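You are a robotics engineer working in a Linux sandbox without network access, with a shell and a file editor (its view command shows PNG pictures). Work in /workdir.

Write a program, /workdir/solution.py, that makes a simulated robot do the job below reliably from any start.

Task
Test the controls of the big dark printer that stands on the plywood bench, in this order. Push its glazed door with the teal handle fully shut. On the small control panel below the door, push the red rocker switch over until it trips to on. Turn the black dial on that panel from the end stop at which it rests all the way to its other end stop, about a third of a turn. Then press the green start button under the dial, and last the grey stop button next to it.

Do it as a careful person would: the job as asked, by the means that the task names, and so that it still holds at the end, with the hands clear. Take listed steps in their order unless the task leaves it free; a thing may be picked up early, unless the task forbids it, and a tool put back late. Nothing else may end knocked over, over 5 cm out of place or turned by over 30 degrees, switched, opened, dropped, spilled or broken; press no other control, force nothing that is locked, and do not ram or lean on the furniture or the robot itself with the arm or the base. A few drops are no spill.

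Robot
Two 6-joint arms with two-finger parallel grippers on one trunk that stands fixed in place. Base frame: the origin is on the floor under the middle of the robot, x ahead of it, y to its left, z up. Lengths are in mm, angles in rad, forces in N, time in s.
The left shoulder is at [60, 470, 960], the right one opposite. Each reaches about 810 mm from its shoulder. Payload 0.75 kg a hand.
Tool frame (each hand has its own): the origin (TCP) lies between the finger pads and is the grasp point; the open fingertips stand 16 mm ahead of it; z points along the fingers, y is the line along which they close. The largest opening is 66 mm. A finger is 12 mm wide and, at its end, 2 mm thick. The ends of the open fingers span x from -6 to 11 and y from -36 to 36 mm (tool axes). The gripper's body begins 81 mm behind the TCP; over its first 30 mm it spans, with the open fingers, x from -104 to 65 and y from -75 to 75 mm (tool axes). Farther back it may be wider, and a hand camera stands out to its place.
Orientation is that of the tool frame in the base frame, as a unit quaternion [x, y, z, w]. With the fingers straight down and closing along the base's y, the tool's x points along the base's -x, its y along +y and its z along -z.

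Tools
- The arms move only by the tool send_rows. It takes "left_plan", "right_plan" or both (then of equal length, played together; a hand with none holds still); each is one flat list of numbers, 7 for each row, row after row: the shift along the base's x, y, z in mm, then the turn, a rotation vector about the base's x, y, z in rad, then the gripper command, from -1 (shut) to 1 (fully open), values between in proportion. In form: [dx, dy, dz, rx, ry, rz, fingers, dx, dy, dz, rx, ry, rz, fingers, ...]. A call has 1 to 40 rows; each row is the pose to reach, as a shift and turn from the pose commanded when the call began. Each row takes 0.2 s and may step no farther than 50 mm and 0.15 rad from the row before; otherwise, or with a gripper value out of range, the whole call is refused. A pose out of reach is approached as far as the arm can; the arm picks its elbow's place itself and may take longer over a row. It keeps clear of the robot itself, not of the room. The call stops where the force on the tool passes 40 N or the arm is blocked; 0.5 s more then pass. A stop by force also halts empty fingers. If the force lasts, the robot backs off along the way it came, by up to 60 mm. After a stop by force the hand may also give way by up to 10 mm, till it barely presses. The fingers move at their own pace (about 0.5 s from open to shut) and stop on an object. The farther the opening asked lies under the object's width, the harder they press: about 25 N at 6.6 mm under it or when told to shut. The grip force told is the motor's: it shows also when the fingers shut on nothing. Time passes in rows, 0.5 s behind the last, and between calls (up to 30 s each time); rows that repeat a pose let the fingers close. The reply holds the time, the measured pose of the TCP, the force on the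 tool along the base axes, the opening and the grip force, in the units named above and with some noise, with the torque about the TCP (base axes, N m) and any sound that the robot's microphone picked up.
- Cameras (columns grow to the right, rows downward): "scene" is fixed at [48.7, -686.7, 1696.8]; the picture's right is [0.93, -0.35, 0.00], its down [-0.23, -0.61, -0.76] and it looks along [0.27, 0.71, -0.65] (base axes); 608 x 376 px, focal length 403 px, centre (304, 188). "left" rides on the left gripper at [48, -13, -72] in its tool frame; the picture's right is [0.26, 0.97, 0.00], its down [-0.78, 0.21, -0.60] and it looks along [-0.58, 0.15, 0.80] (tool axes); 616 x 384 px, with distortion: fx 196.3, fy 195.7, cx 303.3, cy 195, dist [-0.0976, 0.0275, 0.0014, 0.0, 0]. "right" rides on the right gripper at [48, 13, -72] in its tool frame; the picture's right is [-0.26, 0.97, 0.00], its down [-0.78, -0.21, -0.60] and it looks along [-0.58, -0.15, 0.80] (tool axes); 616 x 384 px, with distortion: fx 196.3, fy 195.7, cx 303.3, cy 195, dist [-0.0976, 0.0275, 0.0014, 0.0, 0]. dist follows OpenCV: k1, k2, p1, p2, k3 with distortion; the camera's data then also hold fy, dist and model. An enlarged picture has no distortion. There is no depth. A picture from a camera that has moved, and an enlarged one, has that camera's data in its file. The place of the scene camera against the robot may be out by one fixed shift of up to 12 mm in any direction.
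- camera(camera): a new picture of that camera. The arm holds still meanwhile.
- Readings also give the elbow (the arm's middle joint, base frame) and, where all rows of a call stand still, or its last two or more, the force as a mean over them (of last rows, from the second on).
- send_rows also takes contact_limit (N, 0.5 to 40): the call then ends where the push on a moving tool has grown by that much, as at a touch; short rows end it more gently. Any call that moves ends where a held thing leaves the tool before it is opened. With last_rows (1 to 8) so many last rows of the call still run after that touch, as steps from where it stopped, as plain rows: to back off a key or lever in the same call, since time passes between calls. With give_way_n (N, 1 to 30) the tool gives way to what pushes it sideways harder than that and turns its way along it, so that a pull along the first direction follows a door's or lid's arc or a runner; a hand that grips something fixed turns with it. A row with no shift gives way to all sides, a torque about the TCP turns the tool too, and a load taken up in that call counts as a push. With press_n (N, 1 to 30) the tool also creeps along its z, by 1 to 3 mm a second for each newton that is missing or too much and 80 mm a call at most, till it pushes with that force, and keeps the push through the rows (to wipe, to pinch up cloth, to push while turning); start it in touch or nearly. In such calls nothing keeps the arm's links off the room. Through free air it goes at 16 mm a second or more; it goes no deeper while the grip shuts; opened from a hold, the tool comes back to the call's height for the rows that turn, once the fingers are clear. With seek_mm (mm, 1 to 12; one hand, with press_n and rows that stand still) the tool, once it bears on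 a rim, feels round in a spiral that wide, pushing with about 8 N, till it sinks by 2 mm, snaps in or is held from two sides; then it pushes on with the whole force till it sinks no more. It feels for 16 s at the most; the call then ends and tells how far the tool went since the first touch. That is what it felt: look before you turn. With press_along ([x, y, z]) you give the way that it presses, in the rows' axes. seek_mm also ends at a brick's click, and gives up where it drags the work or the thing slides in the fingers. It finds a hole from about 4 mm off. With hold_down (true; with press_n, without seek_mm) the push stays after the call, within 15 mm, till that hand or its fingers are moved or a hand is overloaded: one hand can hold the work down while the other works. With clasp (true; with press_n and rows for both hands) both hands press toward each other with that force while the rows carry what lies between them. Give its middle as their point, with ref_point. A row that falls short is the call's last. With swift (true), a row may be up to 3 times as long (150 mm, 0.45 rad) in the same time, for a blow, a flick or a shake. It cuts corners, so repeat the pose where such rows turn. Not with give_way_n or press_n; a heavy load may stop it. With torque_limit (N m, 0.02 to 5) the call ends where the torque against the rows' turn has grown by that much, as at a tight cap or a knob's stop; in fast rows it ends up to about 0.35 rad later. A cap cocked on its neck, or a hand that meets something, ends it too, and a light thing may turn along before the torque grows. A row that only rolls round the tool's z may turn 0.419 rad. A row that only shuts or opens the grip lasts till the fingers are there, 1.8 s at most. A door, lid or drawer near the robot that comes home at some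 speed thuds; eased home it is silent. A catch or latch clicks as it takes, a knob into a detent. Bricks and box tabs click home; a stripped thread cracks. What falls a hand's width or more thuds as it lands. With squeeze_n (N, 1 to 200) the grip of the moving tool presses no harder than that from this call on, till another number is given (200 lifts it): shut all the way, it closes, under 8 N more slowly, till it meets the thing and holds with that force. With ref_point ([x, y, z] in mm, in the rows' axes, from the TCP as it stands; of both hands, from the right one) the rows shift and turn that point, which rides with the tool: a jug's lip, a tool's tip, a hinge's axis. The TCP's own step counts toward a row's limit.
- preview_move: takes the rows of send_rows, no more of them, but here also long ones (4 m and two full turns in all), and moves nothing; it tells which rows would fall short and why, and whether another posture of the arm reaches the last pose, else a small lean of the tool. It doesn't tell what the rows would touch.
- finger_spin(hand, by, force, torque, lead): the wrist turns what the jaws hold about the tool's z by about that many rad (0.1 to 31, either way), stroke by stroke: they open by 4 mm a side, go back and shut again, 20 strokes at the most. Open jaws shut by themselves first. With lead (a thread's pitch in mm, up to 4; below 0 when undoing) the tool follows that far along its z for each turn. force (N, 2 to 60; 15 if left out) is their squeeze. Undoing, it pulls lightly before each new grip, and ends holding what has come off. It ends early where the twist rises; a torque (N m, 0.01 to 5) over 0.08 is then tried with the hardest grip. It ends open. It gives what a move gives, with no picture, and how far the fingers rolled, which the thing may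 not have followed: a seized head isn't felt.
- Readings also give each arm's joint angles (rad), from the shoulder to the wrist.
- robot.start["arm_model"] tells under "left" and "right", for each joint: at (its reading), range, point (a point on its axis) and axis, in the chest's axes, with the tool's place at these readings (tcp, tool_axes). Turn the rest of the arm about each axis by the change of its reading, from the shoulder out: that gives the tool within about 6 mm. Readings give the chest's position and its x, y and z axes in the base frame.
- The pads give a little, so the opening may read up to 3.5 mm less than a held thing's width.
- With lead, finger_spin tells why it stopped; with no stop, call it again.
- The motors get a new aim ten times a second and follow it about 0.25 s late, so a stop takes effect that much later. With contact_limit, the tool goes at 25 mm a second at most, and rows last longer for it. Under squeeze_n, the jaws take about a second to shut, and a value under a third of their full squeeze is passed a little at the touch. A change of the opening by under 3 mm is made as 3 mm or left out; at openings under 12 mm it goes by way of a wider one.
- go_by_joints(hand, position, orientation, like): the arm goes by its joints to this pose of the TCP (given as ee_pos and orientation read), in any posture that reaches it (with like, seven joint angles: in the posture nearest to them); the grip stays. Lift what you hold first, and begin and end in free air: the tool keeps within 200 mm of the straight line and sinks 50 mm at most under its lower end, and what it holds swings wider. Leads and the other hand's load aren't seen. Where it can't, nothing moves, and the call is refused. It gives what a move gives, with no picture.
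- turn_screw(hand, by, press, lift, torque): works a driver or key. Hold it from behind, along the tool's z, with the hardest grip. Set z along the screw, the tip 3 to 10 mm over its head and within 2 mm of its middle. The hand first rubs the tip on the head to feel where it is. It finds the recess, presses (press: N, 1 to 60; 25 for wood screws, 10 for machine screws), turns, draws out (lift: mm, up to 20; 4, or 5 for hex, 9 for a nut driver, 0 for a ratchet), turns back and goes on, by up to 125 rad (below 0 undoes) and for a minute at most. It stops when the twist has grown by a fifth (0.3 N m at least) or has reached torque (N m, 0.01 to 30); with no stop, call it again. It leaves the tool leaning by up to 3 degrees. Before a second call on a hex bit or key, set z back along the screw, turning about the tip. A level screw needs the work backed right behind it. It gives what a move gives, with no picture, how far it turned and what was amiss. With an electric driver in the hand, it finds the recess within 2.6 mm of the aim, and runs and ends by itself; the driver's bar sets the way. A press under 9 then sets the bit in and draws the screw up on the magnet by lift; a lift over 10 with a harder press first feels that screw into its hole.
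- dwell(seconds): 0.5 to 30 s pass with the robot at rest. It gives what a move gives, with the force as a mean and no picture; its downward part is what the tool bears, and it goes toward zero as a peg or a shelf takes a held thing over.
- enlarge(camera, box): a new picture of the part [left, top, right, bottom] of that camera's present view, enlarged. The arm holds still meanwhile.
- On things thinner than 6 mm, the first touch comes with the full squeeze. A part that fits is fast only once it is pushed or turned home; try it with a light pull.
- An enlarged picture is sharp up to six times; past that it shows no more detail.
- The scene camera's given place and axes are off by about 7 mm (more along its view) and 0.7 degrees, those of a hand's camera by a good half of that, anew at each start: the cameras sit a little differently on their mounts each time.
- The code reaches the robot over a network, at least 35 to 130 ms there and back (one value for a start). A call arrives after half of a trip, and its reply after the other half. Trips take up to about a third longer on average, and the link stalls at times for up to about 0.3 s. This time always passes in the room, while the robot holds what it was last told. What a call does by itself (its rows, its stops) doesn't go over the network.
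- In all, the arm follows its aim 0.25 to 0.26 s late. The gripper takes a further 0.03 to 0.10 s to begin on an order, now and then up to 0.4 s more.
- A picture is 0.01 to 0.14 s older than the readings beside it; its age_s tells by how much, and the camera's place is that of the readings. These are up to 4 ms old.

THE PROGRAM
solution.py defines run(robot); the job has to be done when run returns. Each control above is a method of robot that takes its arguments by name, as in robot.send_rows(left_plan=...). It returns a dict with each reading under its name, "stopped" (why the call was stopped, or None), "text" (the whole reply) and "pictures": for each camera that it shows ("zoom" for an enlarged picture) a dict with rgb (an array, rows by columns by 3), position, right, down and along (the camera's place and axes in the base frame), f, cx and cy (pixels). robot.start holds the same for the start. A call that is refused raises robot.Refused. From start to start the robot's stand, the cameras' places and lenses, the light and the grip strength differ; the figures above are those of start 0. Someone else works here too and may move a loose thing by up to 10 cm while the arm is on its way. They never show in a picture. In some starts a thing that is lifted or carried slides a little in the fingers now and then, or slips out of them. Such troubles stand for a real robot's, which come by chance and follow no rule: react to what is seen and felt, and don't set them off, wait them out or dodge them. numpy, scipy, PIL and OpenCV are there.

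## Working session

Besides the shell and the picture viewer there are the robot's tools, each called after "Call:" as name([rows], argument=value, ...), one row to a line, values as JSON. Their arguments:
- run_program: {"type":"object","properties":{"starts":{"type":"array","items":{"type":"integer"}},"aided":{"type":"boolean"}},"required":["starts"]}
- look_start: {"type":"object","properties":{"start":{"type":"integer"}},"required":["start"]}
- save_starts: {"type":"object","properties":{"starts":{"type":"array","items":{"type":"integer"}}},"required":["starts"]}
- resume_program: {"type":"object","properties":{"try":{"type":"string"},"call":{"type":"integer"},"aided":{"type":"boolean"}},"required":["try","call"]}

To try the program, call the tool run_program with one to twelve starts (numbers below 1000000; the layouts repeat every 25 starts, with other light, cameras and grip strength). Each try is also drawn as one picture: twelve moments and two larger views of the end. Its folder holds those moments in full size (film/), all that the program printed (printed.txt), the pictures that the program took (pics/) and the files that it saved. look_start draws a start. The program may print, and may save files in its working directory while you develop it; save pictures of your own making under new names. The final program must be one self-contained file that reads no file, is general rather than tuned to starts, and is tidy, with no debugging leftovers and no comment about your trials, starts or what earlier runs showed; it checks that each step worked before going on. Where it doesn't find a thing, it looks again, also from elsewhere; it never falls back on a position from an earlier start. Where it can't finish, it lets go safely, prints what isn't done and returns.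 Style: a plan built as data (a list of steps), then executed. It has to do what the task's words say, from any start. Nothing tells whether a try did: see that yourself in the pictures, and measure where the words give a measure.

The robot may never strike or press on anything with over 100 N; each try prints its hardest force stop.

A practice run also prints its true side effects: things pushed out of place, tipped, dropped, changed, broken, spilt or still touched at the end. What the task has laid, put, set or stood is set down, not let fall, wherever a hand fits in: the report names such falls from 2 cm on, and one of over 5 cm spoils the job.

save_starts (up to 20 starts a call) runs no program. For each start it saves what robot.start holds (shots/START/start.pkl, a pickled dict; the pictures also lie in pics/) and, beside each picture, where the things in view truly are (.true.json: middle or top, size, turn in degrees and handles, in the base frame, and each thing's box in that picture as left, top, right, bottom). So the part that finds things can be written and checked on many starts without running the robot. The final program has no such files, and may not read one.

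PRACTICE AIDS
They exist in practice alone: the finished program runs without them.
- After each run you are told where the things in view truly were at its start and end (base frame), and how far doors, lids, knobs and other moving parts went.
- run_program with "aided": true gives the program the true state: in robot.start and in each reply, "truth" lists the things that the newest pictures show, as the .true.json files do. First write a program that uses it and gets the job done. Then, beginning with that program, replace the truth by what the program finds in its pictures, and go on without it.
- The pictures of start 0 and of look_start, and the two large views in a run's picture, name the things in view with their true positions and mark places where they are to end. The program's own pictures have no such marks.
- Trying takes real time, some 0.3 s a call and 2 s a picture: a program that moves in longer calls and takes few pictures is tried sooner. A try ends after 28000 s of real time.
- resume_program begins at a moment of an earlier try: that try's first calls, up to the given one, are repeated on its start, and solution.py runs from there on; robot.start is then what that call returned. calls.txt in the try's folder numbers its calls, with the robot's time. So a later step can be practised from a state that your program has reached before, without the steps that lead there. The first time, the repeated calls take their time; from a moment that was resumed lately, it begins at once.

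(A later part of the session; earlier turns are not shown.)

```bash
cd /workdir && grep -v truth runs/014_start2/debug.txt | cut -c1-170
```

```text
STEP find the fingertips in the hand camera
  #1 t 3.0 p [179.7, 328.3, 1167.1] F [1.9, 0.7, -6.6] w 66.0 0.0 j6 0.867  
  #2 t 7.0 p [180.4, 328.7, 1168.0] F [0.4, -0.3, -3.7] w 66.0 0.1 j6 -0.7  
  #3 t 11.3 p [228.1, 287.7, 1067.7] F [1.6, -11.9, 6.2] w 66.0 0.2 j6 -1.672  
FINGERS (array([ 44.91, -11.66, -65.66]), np.float64(0.007142861889789742), [array([ 73, 155]), array([507, 262])])
  #5 t 13.2 p [218.3, 233.4, 1068.8] F [-4.2, 10.2, -4.7] w 66.0 0.0 j6 -1.862  
FINGERS (array([ 44.91, -11.66, -65.66]), np.float64(0.007142861889789742), [array([ 73, 155]), array([507, 262])])
STEP done; lag [0. 0. 0.] [0. 0. 0.] slack [0. 0. 0.] [0. 0. 0.]
STEP find the control panel
  #7 t 15.4 p [213.3, 170.7, 1042.5] F [3.1, -1.2, 5.3] w 66.0 0.1 j6 -1.147  
  fit True [0.25 0.08 0.53 0.23 0.24 0.16 0.03 0.21 0.03] 111111111
SEEN yaw -4.06 origin [540.35 -27.93 849.75] lean [ 0.02  0.23 -0.  ] rocker -11.4 dial -59.9
STEP done; lag [0. 0. 0.] [0. 0. 0.] slack [0. 0. 0.] [0. 0. 0.]
STEP push the door shut
  #10 t 18.7 p [191.2, 49.3, 1145.3] F [3.9, 14.1, -3.2] w 66.0 0.1 j6 -1.241  
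HANDLE (array([ 381.37,  -25.51, 1122.63]), 1762, np.float64(22.75), np.float64(7.367216654610928))
  #12 t 21.5 p [357.4, 38.3, 1114.7] F [-5.5, 15.0, -3.7] w 0.0 16.2 j6 -1.326  
  #13 t 27.7 p [512.4, -26.6, 1110.9] F [-13.9, 21.2, -4.0] w 0.0 16.7 j6 -1.672  
  #14 t 28.8 p [514.3, -26.5, 1111.0] F [-10.8, 16.1, -2.2] w 0.0 16.6 j6 -1.676  
  #15 t 29.8 p [517.3, -25.9, 1110.1] F [-9.9, 13.5, -1.5] w 0.0 16.2 j6 -1.677  
  #16 t 30.8 p [519.4, -24.4, 1110.3] F [-9.2, 12.6, -0.9] w 0.0 17.0 j6 -1.677  
  #17 t 31.8 p [521.5, -23.3, 1110.1] F [-14.3, 19.8, -4.2] w 0.0 16.5 j6 -1.681  
  #18 t 32.9 p [524.0, -22.1, 1110.2] F [-8.3, 11.0, 0.8] w 0.0 17.2 j6 -1.681  
  #19 t 33.9 p [525.2, -21.3, 1110.1] F [-11.1, 14.2, -2.9] w 0.0 17.0 j6 -1.682  
  #20 t 34.9 p [527.7, -20.5, 1110.8] F [-9.0, 11.7, -0.7] w 0.0 17.3 j6 -1.693  
  #21 t 36.0 p [529.4, -19.4, 1111.1] F [-11.3, 16.3, -2.4] w 0.0 17.0 j6 -1.693  
  #22 t 37.0 p [531.1, -18.6, 1111.3] F [-10.0, 13.0, -0.5] w 0.0 17.1 j6 -1.691  
  #23 t 38.0 p [532.9, -17.4, 1111.2] F [-12.1, 15.2, -2.7] w 0.0 16.9 j6 -1.693  
  #24 t 39.0 p [534.8, -16.8, 1111.2] F [-15.5, 18.7, -4.5] w 0.0 16.7 j6 -1.7  
  #25 t 40.1 p [535.6, -16.9, 1111.4] F [-14.9, 17.2, -2.5] w 0.0 17.0 j6 -1.7  
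  #26 t 41.1 p [536.9, -16.9, 1111.1] F [-19.8, 21.6, -3.0] w 0.0 16.7 j6 -1.705  
  #27 t 42.1 p [537.9, -16.8, 1111.0] F [-21.1, 23.2, -4.2] w 0.0 16.7 j6 -1.709  
  #28 t 43.1 p [538.6, -16.8, 1111.1] F [-22.4, 22.7, -3.9] w 0.0 16.7 j6 -1.714  
  #29 t 44.2 p [539.6, -16.9, 1110.9] F [-24.3, 22.7, -4.2] w 0.0 16.2 j6 -1.717  
  #30 t 45.2 p [540.2, -16.9, 1111.1] F [-24.3, 22.1, -4.1] w 0.0 16.5 j6 -1.719  
  #31 t 46.3 p [541.4, -16.8, 1111.1] F [-27.9, 26.1, -4.6] w 0.0 16.6 j6 -1.724  
  #32 t 47.3 p [548.6, -16.6, 1110.9] F [-24.6, 19.0, -3.6] w 0.0 17.1 j6 -1.74 click 
  #33 t 48.4 p [549.9, -16.3, 1110.7] F [-24.9, 20.2, -3.7] w 0.0 17.2 j6 -1.744  
  #34 t 49.5 p [550.5, -16.4, 1110.8] F [-25.9, 19.8, -3.2] w 0.0 16.6 j6 -1.747  
  #35 t 50.5 p [551.4, -16.6, 1110.6] F [-29.3, 20.5, -3.6] w 0.0 17.2 j6 -1.756  
PUSH True
  #36 t 51.8 p [550.3, -16.8, 1106.8] F [-2.4, 3.5, 1.8] w 0.0 17.0 j6 -1.792  
  #37 t 53.4 p [498.5, -4.6, 1094.7] F [14.0, -19.3, 0.1] w 0.0 17.0 j6 -1.641  
STEP done; lag [0. 0. 0.] [0. 0. 0.] slack [0. 0. 0.] [0. 0. 0.]
STEP go down to the panel
  #38 t 55.4 p [440.4, -18.9, 1021.6] F [-6.7, 21.5, -0.4] w 0.0 16.9 j6 -1.414  
  #39 t 58.1 x 439 tip [ -2.9 -21.5  82.8] Fp [-16.9   3.7  10.3] Tz -0.07 w 0.0 16.7 j6 -0.997  
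  fit False [0.11 3.81 1.79 0.1  0.29 4.71 0.12 2.73 9.94] 111111111
  fit False [0.12 3.17 7.53 2.2  7.22 3.63 0.07 2.67] 111011111
  fit True [0.05 0.15 0.67 0.2  0.19 0.05 0.03 0.04 0.16] 111111111
SEEN yaw -4.27 origin [547.62 -19.63 847.76] lean [-1.18  0.61  0.01] rocker -11.3 dial -59.8
  #41 t 60.6 x 460 tip [ -2.6 -21.5  68. ] Fp [-11.6   3.5   9.1] Tz -0.06 w 0.0 16.7 j6 -0.997  
  #42 t 61.6 x 475 tip [ -1.1 -19.2  53.5] Fp [-17.2   4.2  12.8] Tz -0.12 w 0.0 16.9 j6 -1.009  
  #43 t 62.6 x 488 tip [ -0.8 -16.9  40.6] Fp [-17.5   3.7  13.4] Tz -0.09 w 0.0 16.9 j6 -1.019  
  #44 t 64.0 x 447 tip [ -3.  -37.7  77. ] Fp [ 17.7  -8.2 -13.4] Tz 0.01 w 0.0 17.6 j6 -0.967  
STEP done; lag [ 3.07  6.26 -3.68] [-0.72 -1.57 -0.24] slack [ 2.81 21.14  8.13] [-1.84 -0.72  0.13]
STEP switch the power on
  #45 t 66.1 x 457 tip [-108.6   -9.1   83.5] Fp [ 12.4  -8.1 -10.8] Tz -0.04 w 0.0 16.6 j6 -0.648  
  #46 t 67.3 x 475 tip [-112.2  -14.4   63.3] Fp [-10.    5.2  11.3] Tz -0.09 w 0.0 16.3 j6 -0.639  
  fit False [1.4  3.88 1.93 1.85 0.04 0.23 2.3 ] 111100111
  fit False [0.14 0.2  0.57 0.85 0.06 4.93 0.26 7.1 ] 111101111
  fit True [0.37 0.05 0.22 0.04 0.3  0.54 0.08 0.22 0.15] 111111111
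SEEN yaw -1.58 origin [547.43 -14.5  844.45] lean [-1.53 -0.19  2.76] rocker -11.8 dial -59.9
  #48 t 70.2 x 458 tip [-108.     4.8   80.7] Fp [ 12.3  -7.7 -12.3] Tz 0.04 w 0.0 16.7 j6 -0.681  
  #49 t 71.4 x 475 tip [-111.9   -0.5   61.2] Fp [-11.6   3.6  11.7] Tz -0.11 w 0.0 16.0 j6 -0.674  
  #50 t 72.4 x 489 tip [-111.1   -0.7   46.5] Fp [-12.4   3.   10.9] Tz 0.02 w 0.0 16.8 j6 -0.693  
  #51 t 73.4 x 500 tip [-112.6   -2.7   34.6] Fp [-10.6   4.   10.9] Tz -0.07 w 0.0 17.2 j6 -0.686  
  #52 t 74.5 x 509 tip [-111.4   -1.    25.5] Fp [-12.9   4.   11. ] Tz 0.02 w 0.0 16.7 j6 -0.707  
  #53 t 75.5 x 514 tip [-111.4   -1.8   21. ] Fp [-10.3   3.6  12.4] Tz -0.08 w 0.0 16.7 j6 -0.703  
  #54 t 76.5 x 520 tip [-112.2   -1.7   14.2] Fp [-10.9   3.7  12.8] Tz -0.11 w 0.0 17.1 j6 -0.703  
  #55 t 77.5 x 521 tip [-112.8   -2.1   13.2] Fp [-11.2   2.7  13.3] Tz -0.12 w 0.0 16.4 j6 -0.703  
  #56 t 78.5 x 522 tip [-112.7   -2.5   11.9] Fp [-10.6   3.2  12. ] Tz -0.11 w 0.0 16.9 j6 -0.703  
  #57 t 79.6 x 523 tip [-111.9   -2.6   10.8] Fp [-8.7  3.6 10.2] Tz -0.12 w 0.0 16.6 j6 -0.703  
  #58 t 80.7 x 524 tip [-112.    -2.2   10. ] Fp [-12.4   3.2  14.1] Tz -0.05 w 0.0 16.8 j6 -0.705  
  #59 t 81.7 x 524 tip [-112.    -2.2    9.8] Fp [-13.4   4.   15.6] Tz 0.02 w 0.0 17.0 j6 -0.705  
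  #60 t 82.8 x 526 tip [-112.2   -0.7    7.8] Fp [-12.9   4.7  15.6] Tz -0.11 w 0.0 16.7 j6 -0.707  
  #61 t 83.8 x 527 tip [-112.    -1.5    6.8] Fp [-12.1   3.3  14.9] Tz -0.05 w 0.0 16.7 j6 -0.707 click 
  #62 t 84.8 x 527 tip [-112.    -1.6    6.6] Fp [-13.5   3.9  17.7] Tz 0.06 w 0.0 17.3 j6 -0.709  
  #63 t 85.9 x 527 tip [-111.9   -1.7    6.6] Fp [-16.3   4.2  19.7] Tz 0.10 w 0.0 16.9 j6 -0.71  
  #64 t 86.9 x 528 tip [-111.9   -1.6    6.5] Fp [-19.    5.3  23.2] Tz 0.06 w 0.0 16.8 j6 -0.71  
PUSH True
  #65 t 88.1 x 527 tip [-111.7   -1.6    7.3] Fp [ 13.   -7.6 -14.4] Tz -0.02 w 0.0 17.0 j6 -0.703  
  #66 t 89.5 x 479 tip [-113.     1.5   57.8] Fp [ 12.4  -7.4 -12.5] Tz 0.11 w 0.0 16.5 j6 -0.67  
  #67 t 91.6 x 451 tip [ 2.1  4.6 84.9] Fp [-18.5   4.5   8.7] Tz 0.01 w 0.0 16.8 j6 -0.974  
  #68 t 92.8 x 468 tip [ -1.2 -17.5  60.3] Fp [-16.7   4.2  11.9] Tz -0.12 w 0.0 16.7 j6 -0.993  
  fit True [0.1  0.15 0.47 0.25 0.14 0.13 0.14 0.29 0.13] 111111111
SEEN yaw -1.45 origin [548.02 -14.13 847.52] lean [-1.42  0.4   2.5 ] rocker 9.6 dial -59.6
STEP done; lag [ 3.3   5.76 -3.19] [-0.78 -1.4  -0.29] slack [ 2.71 21.1   8.26] [-1.84 -0.72  0.13]
STEP turn the dial to its other end stop
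  #70 t 96.8 x 456 tip [-1.5 -3.4 78.1] Fp [ 5.6 -7.4 -6.8] Tz 0.14 w 35.1 0.0 j6 0.202  
  #71 t 98.0 x 480 tip [-1.7 -0.1 54.8] Fp [-14.4   3.7  10.4] Tz -0.11 w 35.1 0.0 j6 0.19  
  #72 t 99.1 x 494 tip [-1.8 -0.3 39.8] Fp [-18.5   3.   11.6] Tz 0.03 w 35.1 0.0 j6 0.152  
  #73 t 100.3 x 506 tip [-3.   1.  27.8] Fp [-19.    2.6  13.8] Tz 0.03 w 35.1 0.0 j6 0.126  
  #74 t 101.4 x 514 tip [-3.4 -0.1 18.8] Fp [-19.    3.2  14.1] Tz -0.11 w 35.1 0.0 j6 0.122  
  #75 t 102.4 x 520 tip [-3.9  2.1 13.2] Fp [-19.2   3.5  14.3] Tz -0.01 w 35.1 0.0 j6 0.11  
  #76 t 103.4 x 525 tip [-1.6  1.8  8.1] Fp [-19.4   3.1  15. ] Tz 0.05 w 35.1 0.0 j6 0.093  
  #77 t 104.5 x 525 tip [-2.1  0.5  8. ] Fp [-2.4 -0.3  0.5] Tz 0.01 w 35.1 0.1 j6 0.091  
  #78 t 106.1 x 525 tip [-2.   0.7  8.1] Fp [-2.2  0.6  0.3] Tz 0.06 w 21.6 22.2 j6 0.091  
  #79 t 116.9 x 527 tip [-1.3  1.3  6.2] Fp [-3.6 -0.9  2.3] Tz -0.35 w 22.2 22.4 j6 -2.386 click, click 
  #80 t 118.4 x 525 tip [2.8 1.3 8.5] Fp [-6.7 -0.2  5. ] Tz -0.15 w 35.1 0.0 j6 -2.396  
  #81 t 119.4 x 523 tip [ 1.   2.7 10.6] Fp [-9.5 -3.7  2.8] Tz 0.09 w 35.1 0.0 j6 -2.409  
  #82 t 120.8 x 478 tip [ 2.4  3.7 58. ] Fp [ 21.3  -6.1 -13.8] Tz 0.03 w 35.1 0.0 j6 -2.344  
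  #83 t 124.3 x 451 tip [ 0.9 -9.8 81.2] Fp [12.  -3.4 -8.2] Tz 0.05 w 0.0 16.9 j6 -0.998  
  #84 t 125.5 x 467 tip [ -0.1 -15.9  62.5] Fp [-15.3   4.4  10.3] Tz -0.07 w 0.0 16.8 j6 -1.012  
  fit True [0.11 0.23 0.39 0.52 0.33 0.17 0.15 0.26 0.55] 111111111
SEEN yaw -1.36 origin [548.35 -13.94 847.84] lean [-1.42  0.19  2.54] rocker 9.7 dial 60.1
STEP done; lag [ 2.44  6.92 -2.56] [-0.81 -1.27  0.03] slack [ 2.71 21.1   8.26] [-1.84 -0.72  0.13]
STEP press the start button
  #86 t 127.2 x 452 tip [-10.  -16.9  78.7] Fp [ 19.4  -7.3 -12.3] Tz -0.04 w 0.0 16.7 j6 -0.955  
  #87 t 128.5 x 468 tip [-10.  -16.2  61.8] Fp [-17.1   4.6  10.7] Tz -0.10 w 0.0 16.9 j6 -0.963  
  fit True [0.14 0.16 0.29 0.33 0.3  0.13 0.18 0.24 0.58] 111111111
SEEN yaw -1.34 origin [548.15 -13.65 848.02] lean [-1.47  0.11  2.5 ] rocker 9.7 dial 60.3
  #89 t 130.2 x 448 tip [ -9.3 -24.3  80. ] Fp [ 18.2  -7.8 -12.9] Tz 0.11 w 0.0 16.7 j6 -0.937  
  #90 t 131.5 x 471 tip [-10.2 -24.   56.3] Fp [-16.7   3.8  11.3] Tz -0.04 w 0.0 16.9 j6 -0.962  
  #91 t 132.5 x 486 tip [-11.6 -25.2  40.6] Fp [-16.6   4.1  12.3] Tz -0.10 w 0.0 16.6 j6 -0.969  
  #92 t 133.6 x 498 tip [-11.7 -24.5  29. ] Fp [-17.4   4.5  13. ] Tz -0.12 w 0.0 17.0 j6 -0.977  
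  #93 t 134.6 x 506 tip [ -9.7 -24.3  19.6] Fp [-17.7   3.7  13.5] Tz 0.04 w 0.0 16.1 j6 -1.0  
  #94 t 135.6 x 512 tip [-10.7 -23.6  13.6] Fp [-16.    4.5  12.2] Tz -0.00 w 0.0 16.9 j6 -1.007  
  #95 t 136.7 x 517 tip [-10.3 -24.7   8.5] Fp [-17.6   3.7  14.7] Tz 0.03 w 0.0 17.3 j6 -1.014  
  #96 t 137.7 x 517 tip [-10.2 -24.6   8.3] Fp [-17.9   4.8  12.7] Tz 0.05 w 0.0 16.3 j6 -1.014  
  #97 t 138.7 x 519 tip [-10.5 -24.9   6.7] Fp [-17.8   5.6  13.3] Tz 0.01 w 0.0 16.6 j6 -1.016  
  #98 t 139.8 x 520 tip [-10.1 -24.2   5.5] Fp [-18.5   4.5  14.3] Tz 0.07 w 0.0 17.0 j6 -1.021  
  #99 t 140.8 x 521 tip [ -9.4 -23.8   4.4] Fp [-18.1   4.1  14.1] Tz 0.04 w 0.0 16.5 j6 -1.025  
  #100 t 141.8 x 522 tip [ -9.3 -23.7   3.5] Fp [-18.5   3.9  15.6] Tz 0.03 w 0.0 16.6 j6 -1.028  
  #101 t 142.8 x 523 tip [ -9.1 -23.8   3. ] Fp [-19.    6.1  15.4] Tz -0.09 w 0.0 16.2 j6 -1.028 click 
  #102 t 143.9 x 524 tip [ -9.1 -24.    2. ] Fp [-23.1   6.4  20.1] Tz -0.02 w 0.0 16.6 j6 -1.028  
  #103 t 144.9 x 524 tip [ -9.  -23.9   1.9] Fp [-20.6   5.3  19.8] Tz 0.00 w 0.0 16.4 j6 -1.028  
  #104 t 145.9 x 524 tip [ -9.  -24.    1.8] Fp [-26.3   5.5  24.5] Tz -0.04 w 0.0 16.1 j6 -1.03  
PUSH True
  #105 t 147.1 x 522 tip [ -9.1 -23.8   3.7] Fp [ 9.4 -5.7 -7.1] Tz 0.10 w 0.0 16.7 j6 -1.023  
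  #106 t 148.6 x 476 tip [-11.8 -23.8  51.4] Fp [ 19.   -8.  -13.8] Tz 0.06 w 0.0 16.8 j6 -0.949  
STEP done; lag [ 3.13  6.93 -2.85] [-0.88 -1.51  0.23] slack [ 2.71 21.1   8.26] [-1.84 -0.72  0.13]
STEP press the stop button
  #107 t 149.8 x 449 tip [  7.5 -21.4  80.1] Fp [-2.5 -7.8 -2.4] Tz 0.04 w 0.0 16.7 j6 -1.011  
  #108 t 151.0 x 468 tip [  9.4 -16.2  61.5] Fp [-17.9   3.9  12.4] Tz -0.07 w 0.0 16.5 j6 -1.04  
  fit True [0.15 0.18 0.77 0.2  0.34 0.1  0.06 0.38 0.74] 111111111
SEEN yaw -1.28 origin [548.4  -13.52 848.81] lean [-1.45 -0.11  2.61] rocker 9.2 dial 60.6
  #110 t 152.8 x 449 tip [ 11.2 -24.8  78.6] Fp [ 18.3  -7.7 -12.3] Tz 0.06 w 0.0 16.3 j6 -1.011  
  #111 t 154.1 x 471 tip [  9.8 -25.1  55.9] Fp [-18.5   4.3  12.2] Tz -0.11 w 0.0 16.4 j6 -1.026  
  #112 t 155.1 x 486 tip [ 10.4 -24.2  41.3] Fp [-18.8   3.8  12.9] Tz 0.07 w 0.0 16.7 j6 -1.058  
  #113 t 156.1 x 497 tip [ 11.1 -24.3  28.8] Fp [-19.5   3.9  13.4] Tz 0.05 w 0.0 16.5 j6 -1.08  
  #114 t 157.2 x 506 tip [ 10.8 -24.5  19.3] Fp [-20.6   4.5  12.4] Tz 0.05 w 0.0 16.7 j6 -1.096  
  #115 t 158.2 x 512 tip [ 11.1 -25.1  13.7] Fp [-19.6   3.7  14.5] Tz 0.00 w 0.0 16.9 j6 -1.1  
  #116 t 159.2 x 517 tip [ 10.9 -24.9   8.3] Fp [-19.9   3.3  15.3] Tz 0.01 w 0.0 15.9 j6 -1.112  
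  #117 t 160.2 x 518 tip [ 10.7 -24.2   7. ] Fp [-21.1   3.8  14.5] Tz 0.03 w 0.0 16.9 j6 -1.115  
  #118 t 161.3 x 520 tip [ 10.8 -23.6   5.5] Fp [-20.1   2.6  15.8] Tz 0.05 w 0.0 17.0 j6 -1.121  
  #119 t 162.3 x 521 tip [ 10.6 -23.1   4.2] Fp [-20.3   3.7  15.4] Tz 0.03 w 0.0 16.7 j6 -1.126  
  #120 t 163.3 x 522 tip [ 10.8 -23.2   4. ] Fp [-19.8   4.   16.3] Tz 0.04 w 0.0 16.2 j6 -1.126  
  #121 t 164.4 x 523 tip [ 10.9 -23.3   2.6] Fp [-19.9   4.4  15.4] Tz 0.06 w 0.0 16.9 j6 -1.129 click 
  #122 t 165.4 x 523 tip [ 11.1 -23.4   2. ] Fp [-24.2   4.9  20.6] Tz 0.01 w 0.0 16.5 j6 -1.131  
  #123 t 166.5 x 524 tip [ 11.1 -23.4   1.8] Fp [-29.8   5.9  24.5] Tz 0.00 w 0.0 16.9 j6 -1.133  
PUSH True
  #124 t 167.7 x 523 tip [ 11.  -23.3   2.1] Fp [ 21.9  -4.7 -13.7] Tz -0.07 w 0.0 15.6 j6 -1.121  
  #125 t 169.1 x 475 tip [  9.3 -26.1  51.3] Fp [ 21.1  -8.  -14.4] Tz -0.00 w 0.0 17.0 j6 -1.031  
STEP done; lag [ 3.13  8.31 -2.75] [-0.95 -1.45  0.08] slack [ 2.71 21.1   8.27] [-1.84 -0.72  0.13]
STEP check that switch and dial have stayed
  #126 t 170.3 x 452 tip [  0.5 -15.9  79.3] Fp [ 20.2  -7.8 -13. ] Tz 0.03 w 0.0 16.9 j6 -0.988  
  #127 t 171.6 x 469 tip [  0.8 -14.9  61.1] Fp [-18.5   3.6  11.1] Tz 0.01 w 0.0 16.8 j6 -1.011  
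  fit True [0.13 0.1  0.4  0.31 0.23 0.04 0.13 0.25 0.68] 111111111
SEEN yaw -1.26 origin [548.22 -13.61 848.01] lean [-1.41  0.29  2.66] rocker 9.9 dial 60.2
STEP done; lag [ 2.54  7.6  -2.12] [-0.99 -1.21 -0.03] slack [ 2.71 21.1   8.27] [-1.84 -0.72  0.13]
STEP take the hand away
  #129 t 173.3 x 469 tip [  0.5 -15.1  61.5] Fp [ 15.7  -7.2 -11.4] Tz 0.03 w 0.0 16.8 j6 -1.009  
  #130 t 175.0 x 414 tip [ -0.1 -10.3 119.8] Fp [ 18.5  -7.1 -10.4] Tz 0.13 w 0.0 16.8 j6 -0.963  
  #131 t 176.8 p [415.6, -11.6, 966.7] F [-1.7, 0.4, -8.2] w 0.0 16.8 j6 -1.251  
  #132 t 179.3 p [263.7, -14.8, 976.4] F [2.2, -18.0, -5.0] w 0.0 16.7 j6 -1.189  
STEP done; lag [ 2.54  7.6  -2.12] [-0.99 -1.21 -0.03] slack [ 2.71 21.1   8.27] [-1.84 -0.72  0.13]
All steps are done.
```

```bash
cd /workdir && grep -v truth runs/014_start1/debug.txt | sed 's/ j6 [-0-9.]*//; s/ t [0-9.]*//' | cut -c1-150
```

```text
STEP find the fingertips in the hand camera
  #1 p [180.4, 329.8, 1169.3] F [-1.4, 4.8, -10.5] w 66.0 0.1  
  #2 p [180.7, 328.7, 1169.7] F [1.9, -0.1, -1.6] w 66.0 0.0  
  #3 p [228.8, 288.8, 1069.2] F [1.3, -10.6, 5.5] w 66.0 0.1  
FINGERS (array([ 49.88, -14.89, -76.55]), np.float64(0.19234711781372482), [array([112, 169]), array([493, 260])])
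  #5 p [218.1, 233.1, 1068.4] F [-5.2, 9.8, -6.4] w 66.0 0.0  
FINGERS (array([ 49.71, -14.76, -76.33]), np.float64(0.13574737960732364), [array([111, 168]), array([493, 260])])
STEP done; lag [0. 0. 0.] [0. 0. 0.] slack [0. 0. 0.] [0. 0. 0.]
STEP find the control panel
  #7 p [214.2, 169.5, 1042.0] F [1.6, -2.7, 6.0] w 66.0 0.0  
  fit True [0.32 0.18 0.26 0.18 0.19 0.54 0.11 0.14 0.07] 111111111
SEEN yaw 3.11 origin [476.25  76.79 846.77] lean [ 0.13 -0.31  0.  ] rocker -10.8 dial -59.9
STEP done; lag [0. 0. 0.] [0. 0. 0.] slack [0. 0. 0.] [0. 0. 0.]
STEP push the door shut
  #10 p [189.3, 148.4, 1135.5] F [1.1, -1.8, -8.7] w 66.0 0.0  
HANDLE (array([ 313.3 ,   54.73, 1116.54]), 2347, np.float64(23.0), np.float64(0.9448552892157881))
  #12 p [284.3, 120.3, 1112.2] F [-3.4, 12.6, -3.0] w 0.0 20.7  
  #13 p [447.2, 75.6, 1108.9] F [-8.4, 13.4, -2.4] w 0.0 20.8  
  #14 p [449.8, 76.6, 1108.8] F [-6.9, 10.0, -2.0] w 0.0 20.3  
  #15 p [451.8, 77.3, 1109.1] F [-6.5, 8.0, -1.5] w 0.0 19.9  
  #16 p [454.2, 78.4, 1109.4] F [-5.3, 6.9, -0.2] w 0.0 20.1  
  #17 p [456.1, 79.3, 1109.3] F [-6.9, 6.5, -0.9] w 0.0 20.3  
  #18 p [458.2, 80.0, 1109.4] F [-4.5, 2.7, 1.9] w 0.0 21.0  
  #19 p [459.2, 80.1, 1109.3] F [-7.2, 4.2, 0.0] w 0.0 20.6  
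  #20 p [460.0, 80.0, 1109.3] F [-8.5, 3.4, 1.0] w 0.0 20.5  
  #21 p [460.9, 80.0, 1109.5] F [-7.3, 0.1, 2.5] w 0.0 20.5  
  #22 p [462.2, 80.0, 1109.1] F [-8.7, -1.7, 1.7] w 0.0 20.6  
  #23 p [462.9, 80.0, 1109.3] F [-7.3, -6.5, 3.8] w 0.0 20.4  
  #24 p [463.7, 79.9, 1109.3] F [-8.9, -4.5, 3.2] w 0.0 20.8  
  #25 p [464.9, 79.7, 1109.0] F [-10.4, -6.3, 3.1] w 0.0 21.1  
  #26 p [466.2, 79.9, 1109.2] F [-10.7, -2.0, 2.6] w 0.0 20.0  
  #27 p [467.5, 80.0, 1109.4] F [-8.9, -7.3, 2.6] w 0.0 20.5  
  #28 p [468.6, 80.1, 1109.2] F [-10.8, -3.7, 1.4] w 0.0 20.2  
  #29 p [470.1, 80.3, 1109.2] F [-11.8, -5.1, 2.2] w 0.0 20.8  
  #30 p [471.6, 80.2, 1109.2] F [-8.7, -9.7, 1.8] w 0.0 20.8 click 
  #31 p [472.6, 80.3, 1109.2] F [-9.9, -7.7, 1.8] w 0.0 20.7  
  #32 p [473.3, 80.6, 1109.1] F [-12.7, -7.4, 2.0] w 0.0 20.9  
  #33 p [474.4, 80.6, 1109.0] F [-13.0, -8.4, 3.2] w 0.0 20.3  
PUSH True
  #34 p [473.5, 82.1, 1103.8] F [-5.1, 6.9, -0.9] w 0.0 20.1  
  #35 p [419.6, 88.4, 1105.3] F [9.6, -15.2, -0.1] w 0.0 20.5  
STEP done; lag [0. 0. 0.] [0. 0. 0.] slack [0. 0. 0.] [0. 0. 0.]
STEP go down to the panel
  #36 p [377.2, 74.1, 1020.5] F [-2.7, 15.5, 0.9] w 0.0 20.1  
  #37 x 375 tip [ -4.3 -19.5  82.4] Fp [-12.8   5.3   5.7] Tz -0.02 w 0.0 20.0  
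  fit False [0.1  0.29 0.07 0.02 3.43 4.66 3.14 0.16 5.92] 111111111
  fit False [0.1  0.29 0.07 0.02 3.43 4.66 3.15 0.17 5.91] 111111111
  fit True [0.02 0.09 0.4  0.19 0.18 0.11 0.05 0.06 0.07] 111111111
SEEN yaw 2.19 origin [470.48  64.38 850.2 ] lean [ 1.04  0.83 -0.01] rocker -11.5 dial -59.7
  #39 x 384 tip [ -4.6 -19.6  67. ] Fp [-12.8   5.3   6.6] Tz -0.04 w 0.0 20.0  
  #40 x 399 tip [ -1.2 -17.2  52.5] Fp [-7.   3.3  4.5] Tz -0.03 w 0.0 20.1  
  #41 x 410 tip [ -1.2 -16.8  41.1] Fp [-13.4   4.6   7.1] Tz -0.09 w 0.0 20.8  
  #42 x 371 tip [  0.1 -29.8  77.9] Fp [13.7 -8.1 -7.2] Tz 0.08 w 0.0 20.5  
STEP done; lag [ 4.82  3.58 -2.65] [-0.96 -1.31 -0.09] slack [-0.46 13.46  7.39] [-1.33 -0.26  0.06]
STEP switch the power on
  #43 x 367 tip [-109.4   -9.3   83.8] Fp [11.3 -9.9 -4.8] Tz 0.04 w 0.0 20.7  
  #44 x 387 tip [-111.3  -12.9   61.7] Fp [-9.9  4.6  7. ] Tz -0.02 w 0.0 20.5  
  fit True [0.37 0.04 0.2  0.06 0.01 0.06 0.1  0.21 0.12] 111111111
SEEN yaw -0.79 origin [469.75  57.85 850.3 ] lean [ 1.24  1.54 -2.43] rocker -11.5 dial -59.6
  #46 x 378 tip [-111.1    3.1   81.4] Fp [ 9.8 -8.2 -8.2] Tz 0.05 w 0.0 20.2  
  #47 x 394 tip [-111.8   -1.9   62.6] Fp [-8.5  4.1  7.9] Tz 0.02 w 0.0 20.5  
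  #48 x 410 tip [-112.2   -1.9   46.5] Fp [-9.5  4.9  7.4] Tz -0.01 w 0.0 20.2  
  #49 x 422 tip [-112.    -1.9   33.9] Fp [-9.3  3.9  8.3] Tz -0.06 w 0.0 20.3  
  #50 x 430 tip [-112.    -1.6   25.7] Fp [-7.9  4.8  8.7] Tz -0.00 w 0.0 20.7  
  #51 x 436 tip [-111.3   -2.7   19.2] Fp [-9.6  4.6  8.7] Tz 0.03 w 0.0 19.8  
  #52 x 440 tip [-112.1   -0.7   15.3] Fp [-9.1  5.   8.4] Tz -0.04 w 0.0 20.4  
  #53 x 442 tip [-112.3   -1.    13.7] Fp [-9.2  4.  10. ] Tz -0.09 w 0.0 20.1  
  #54 x 442 tip [-112.4   -1.1   13.3] Fp [-7.4  4.   8.6] Tz -0.07 w 0.0 20.0  
  #55 x 444 tip [-112.1   -0.9   11.6] Fp [-8.4  4.1  9.6] Tz -0.05 w 0.0 20.6  
  #56 x 444 tip [-112.    -0.7   11.4] Fp [-8.6  4.3  8.1] Tz -0.06 w 0.0 20.5  
  #57 x 445 tip [-112.    -0.7   10.4] Fp [-9.9  4.5 10.8] Tz 0.02 w 0.0 20.5  
  #58 x 445 tip [-112.    -0.6   10.2] Fp [-13.3   5.9  13.1] Tz 0.06 w 0.0 20.1  
  #59 x 445 tip [-111.9   -0.5   10. ] Fp [-10.5   5.2  15. ] Tz 0.05 w 0.0 20.4  
  #60 x 446 tip [-112.2   -0.4    9.7] Fp [-12.9   5.5  19.2] Tz 0.03 w 0.0 20.3  
  #61 x 449 tip [-111.6    0.5    6.8] Fp [-11.1   6.2  13.5] Tz -0.04 w 0.0 20.4 click 
  #62 x 449 tip [-111.5    0.6    6.6] Fp [-11.9   6.4  17.8] Tz 0.04 w 0.0 20.5  
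  #63 x 449 tip [-111.5    0.5    6.5] Fp [-15.1   5.2  21.5] Tz 0.07 w 0.0 20.6  
  #64 x 449 tip [-111.4    0.5    6.4] Fp [-14.    6.   23.9] Tz 0.12 w 0.0 20.4  
PUSH True
  #65 x 448 tip [-111.6    2.1    7.7] Fp [  9.3  -8.3 -10.6] Tz -0.01 w 0.0 20.0  
  #66 x 401 tip [-108.5    3.    57.3] Fp [ 9.7 -8.1 -9.3] Tz 0.01 w 0.0 20.6  
  #67 x 372 tip [-1.7 -2.7 83.9] Fp [-13.2   5.1   4.1] Tz 0.00 w 0.0 20.4  
  #68 x 390 tip [ -1.2 -16.9  61.5] Fp [-11.3   4.2   7.1] Tz -0.02 w 0.0 20.6  
  fit True [0.17 0.18 0.52 0.2  0.21 0.16 0.23 0.17 0.19] 111111111
SEEN yaw -0.70 origin [469.91  59.4  850.48] lean [ 1.23  1.15 -3.02] rocker 10.0 dial -59.6
STEP done; lag [ 4.49  3.31 -2.49] [-0.82 -1.18 -0.2 ] slack [-0.28 13.46  7.4 ] [-1.33 -0.26  0.06]
STEP turn the dial to its other end stop
  #70 x 378 tip [-2.6  1.2 80. ] Fp [14.5 -8.3 -7.8] Tz 0.06 w 35.0 0.1  
  #71 x 401 tip [-2.6  0.2 55.3] Fp [-13.5   3.9   7.2] Tz -0.06 w 35.0 0.2  
  #72 x 416 tip [-2.6  0.9 40.3] Fp [-12.9   3.8   8.3] Tz -0.09 w 35.0 0.0  
  #73 x 427 tip [-2.6 -0.4 28. ] Fp [-13.5   3.7   8.5] Tz -0.10 w 35.0 0.0  
  #74 x 437 tip [-2.4  1.6 18.7] Fp [-13.2   3.7   9.1] Tz 0.06 w 35.0 0.0  
  #75 x 442 tip [-2.7 -0.3 12.6] Fp [-13.7   3.8   9.7] Tz -0.09 w 35.0 0.0  
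  #76 x 447 tip [-3.4  1.6  7.9] Fp [-12.    3.6   9.1] Tz -0.15 w 35.0 0.1  
  #77 x 447 tip [-3.7  1.3  7.7] Fp [-4.1 -1.1  2.2] Tz 0.03 w 35.0 0.0  
  #78 x 447 tip [-4.5  0.3  7.6] Fp [-1.2 -0.4  1. ] Tz 0.05 w 21.4 27.2  
  #79 x 447 tip [-0.9 -0.6  7.2] Fp [-11.7  -1.6   5.8] Tz -0.16 w 21.7 27.0 click, click 
  #80 x 447 tip [ 0.6 -0.6  7. ] Fp [-3.9 -1.6  2.1] Tz -0.11 w 34.7 0.1  
  #81 x 445 tip [-2.2 -0.5  9.5] Fp [-7.1 -3.8  1.3] Tz 0.01 w 34.7 0.1  
  #82 x 400 tip [ 3.4  0.3 56.8] Fp [16.  -7.9 -8.8] Tz 0.10 w 34.7 0.0  
  #83 x 372 tip [ 0.3 -8.2 82.4] Fp [ 9.4 -2.4 -5. ] Tz 0.01 w 0.0 21.0  
  #84 x 390 tip [ -0.9 -14.7  61.7] Fp [-12.6   4.    7.4] Tz -0.05 w 0.0 21.0  
  fit True [0.2  0.19 0.36 0.31 0.18 0.08 0.21 0.19 0.57] 111111111
SEEN yaw -0.70 origin [469.75  60.05 850.2 ] lean [ 1.2   1.17 -2.84] rocker 10.2 dial 59.8
STEP done; lag [ 4.66  4.27 -1.51] [-0.75 -0.99  0.01] slack [-0.28 13.46  7.4 ] [-1.33 -0.26  0.06]
STEP press the start button
  #86 x 372 tip [-10.6 -15.   81.1] Fp [12.3 -9.  -8.5] Tz 0.04 w 0.0 21.0  
  #87 x 389 tip [-10.8 -16.   63. ] Fp [-12.3   3.9   7.6] Tz -0.07 w 0.0 21.1  
  fit True [0.17 0.19 0.31 0.21 0.12 0.03 0.18 0.2  0.58] 111111111
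SEEN yaw -0.68 origin [469.97  59.35 850.51] lean [ 1.12  0.82 -3.1 ] rocker 10.1 dial 60.3
  #89 x 370 tip [-10.8 -24.   80.3] Fp [12.7 -8.1 -8.2] Tz 0.05 w 0.0 21.3  
  #90 x 393 tip [-10.8 -24.6  55.7] Fp [-13.1   5.1   7.8] Tz -0.07 w 0.0 21.4  
  #91 x 409 tip [-10.3 -25.   39.7] Fp [-11.6   5.4   8.5] Tz -0.07 w 0.0 21.3  
  #92 x 419 tip [ -9.8 -24.1  29.2] Fp [-11.9   4.5   7.9] Tz -0.09 w 0.0 20.8  
  #93 x 428 tip [-10.6 -24.4  19.4] Fp [-14.1   3.5   9.1] Tz -0.12 w 0.0 21.3  
  #94 x 434 tip [-10.  -24.6  13.6] Fp [-12.4   4.9   9.3] Tz -0.06 w 0.0 21.1  
  #95 x 439 tip [-10.9 -24.6   8.4] Fp [-12.6   4.3   8.5] Tz 0.01 w 0.0 21.2  
  #96 x 440 tip [-10.8 -24.    7.6] Fp [-12.7   5.1   8.6] Tz -0.03 w 0.0 20.7  
  #97 x 440 tip [-10.6 -24.9   6.8] Fp [-12.1   5.1   8.6] Tz -0.03 w 0.0 21.2  
  #98 x 442 tip [-10.5 -24.3   5.8] Fp [-12.2   4.7   9.3] Tz -0.04 w 0.0 21.4  
  #99 x 442 tip [-10.7 -24.7   5.1] Fp [-11.8   3.9   9.1] Tz -0.05 w 0.0 21.1  
  #100 x 443 tip [-10.4 -24.2   4.3] Fp [-13.1   4.8   9.8] Tz -0.02 w 0.0 21.3  
  #101 x 444 tip [-10.5 -24.4   3.5] Fp [-11.6   4.2   9.7] Tz -0.05 w 0.0 21.6  
  #102 x 444 tip [-10.5 -24.4   2.9] Fp [-12.7   5.   11.2] Tz -0.07 w 0.0 20.8 click 
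  #103 x 445 tip [-10.5 -24.2   2.2] Fp [-15.2   4.9  14.9] Tz 0.04 w 0.0 21.3  
  #104 x 445 tip [-10.5 -24.3   2. ] Fp [-17.1   5.4  16.1] Tz 0.02 w 0.0 21.0  
  #105 x 445 tip [-10.4 -24.3   1.9] Fp [-19.9   6.9  19.9] Tz -0.01 w 0.0 21.3  
PUSH True
  #106 x 442 tip [-11.2 -25.3   4.5] Fp [12.  -6.9 -8.7] Tz 0.04 w 0.0 21.0  
  #107 x 396 tip [ -9.1 -24.6  52.9] Fp [12.8 -9.4 -9.2] Tz 0.07 w 0.0 21.0  
STEP done; lag [ 4.41  4.91 -1.5 ] [-0.84 -1.27 -0.05] slack [-0.29 13.46  7.4 ] [-1.33 -0.26  0.06]
STEP press the stop button
  #108 x 370 tip [  6.4 -19.6  81.1] Fp [-4.6 -7.9 -3.2] Tz 0.02 w 0.0 21.1  
  #109 x 390 tip [ 10.2 -14.3  62.4] Fp [-13.9   3.9   7.6] Tz -0.01 w 0.0 20.9  
  fit True [0.26 0.15 0.56 0.21 0.16 0.1  0.16 0.16 0.63] 111111111
SEEN yaw -0.74 origin [469.51  60.02 850.48] lean [ 1.42  1.14 -2.7 ] rocker 10.8 dial 60.3
  #111 x 369 tip [ 10.3 -25.   80.5] Fp [14.5 -8.2 -9.5] Tz 0.06 w 0.0 20.9  
  #112 x 392 tip [ 10.2 -24.9  56. ] Fp [-11.7   3.5   7.2] Tz -0.05 w 0.0 21.6  
  #113 x 407 tip [  9.8 -25.1  40.9] Fp [-13.    4.9   8.2] Tz -0.08 w 0.0 20.9  
  #114 x 419 tip [ 10.3 -24.3  28.2] Fp [-13.9   4.2   8.4] Tz -0.09 w 0.0 21.4  
  #115 x 427 tip [ 10.9 -25.1  20. ] Fp [-13.    4.6   8.5] Tz -0.08 w 0.0 21.3  
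  #116 x 434 tip [ 11.2 -24.6  13.3] Fp [-13.3   5.6   9.7] Tz -0.07 w 0.0 21.3  
  #117 x 439 tip [ 11.  -24.8   7.9] Fp [-13.5   5.3   8.5] Tz -0.08 w 0.0 21.8  
  #118 x 439 tip [ 11.  -24.9   7.5] Fp [-12.    4.9   7.6] Tz -0.08 w 0.0 21.6  
  #119 x 440 tip [ 10.7 -25.2   6.1] Fp [-14.2   4.2  10.3] Tz -0.09 w 0.0 21.3  
  #120 x 442 tip [ 10.8 -24.7   4.9] Fp [-13.1   5.1   9.7] Tz -0.09 w 0.0 21.7  
  #121 x 442 tip [ 10.9 -24.5   4.7] Fp [-12.2   5.4   8.2] Tz -0.04 w 0.0 21.2  
  #122 x 443 tip [ 11.1 -24.7   3.5] Fp [-8.6  3.9  7.7] Tz -0.05 w 0.0 21.7  
  #123 x 443 tip [ 11.  -24.7   3. ] Fp [-12.5   5.5   9. ] Tz -0.06 w 0.0 21.2  
  #124 x 444 tip [ 11.  -25.    2.6] Fp [-13.6   5.   12.1] Tz -0.11 w 0.0 21.3  
  #125 x 445 tip [ 11.1 -24.9   1.6] Fp [-14.6   5.3  12.1] Tz -0.07 w 0.0 20.9 click 
  #126 x 445 tip [ 11.2 -24.9   1.4] Fp [-17.4   4.6  15.9] Tz 0.04 w 0.0 21.2  
  #127 x 445 tip [ 11.2 -24.9   1.4] Fp [-20.7   5.9  18.9] Tz 0.04 w 0.0 21.0  
  #128 x 445 tip [ 11.2 -25.    1.3] Fp [-24.1   5.6  22. ] Tz 0.03 w 0.0 21.1  
PUSH True
  #129 x 442 tip [ 10.7 -26.6   3.3] Fp [14.4 -7.5 -9. ] Tz -0.02 w 0.0 21.3  
  #130 x 396 tip [ 12.6 -27.1  51.4] Fp [14.  -8.3 -9.6] Tz 0.07 w 0.0 21.2  
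STEP done; lag [ 4.33  5.32 -1.31] [-0.58 -1.5  -0.05] slack [-0.28 13.46  7.4 ] [-1.33 -0.26  0.06]
STEP check that switch and dial have stayed
  #131 x 372 tip [  0.5 -14.9  79.6] Fp [12.7 -7.8 -7.9] Tz 0.10 w 0.0 20.9  
  #132 x 389 tip [  0.4 -14.2  62.2] Fp [-12.9   4.8   6.5] Tz -0.03 w 0.0 21.2  
  fit True [0.2  0.25 0.35 0.3  0.2  0.13 0.22 0.19 0.53] 111111111
SEEN yaw -0.72 origin [469.91  59.67 850.34] lean [ 1.22  1.11 -2.87] rocker 10.1 dial 59.8
STEP done; lag [ 4.01  4.16 -1.46] [-0.58 -1.24 -0.15] slack [-0.28 13.46  7.4 ] [-1.33 -0.26  0.06]
STEP take the hand away
  #134 x 389 tip [ -1.1 -15.1  63.1] Fp [13.7 -8.6 -7. ] Tz -0.00 w 0.0 20.9  
  #135 x 352 tip [  1.8 -14.5 101.9] Fp [13.5 -8.5 -7.5] Tz 0.02 w 0.0 21.6  
  #136 p [352.9, 55.8, 971.5] F [-0.5, 2.1, -9.4] w 0.0 21.3  
  #137 p [264.2, 54.8, 979.3] F [2.2, -14.0, -5.2] w 0.0 20.9  
STEP done; lag [ 4.01  4.16 -1.46] [-0.58 -1.24 -0.15] slack [-0.28 13.46  7.4 ] [-1.33 -0.26  0.06]
All steps are done.
```

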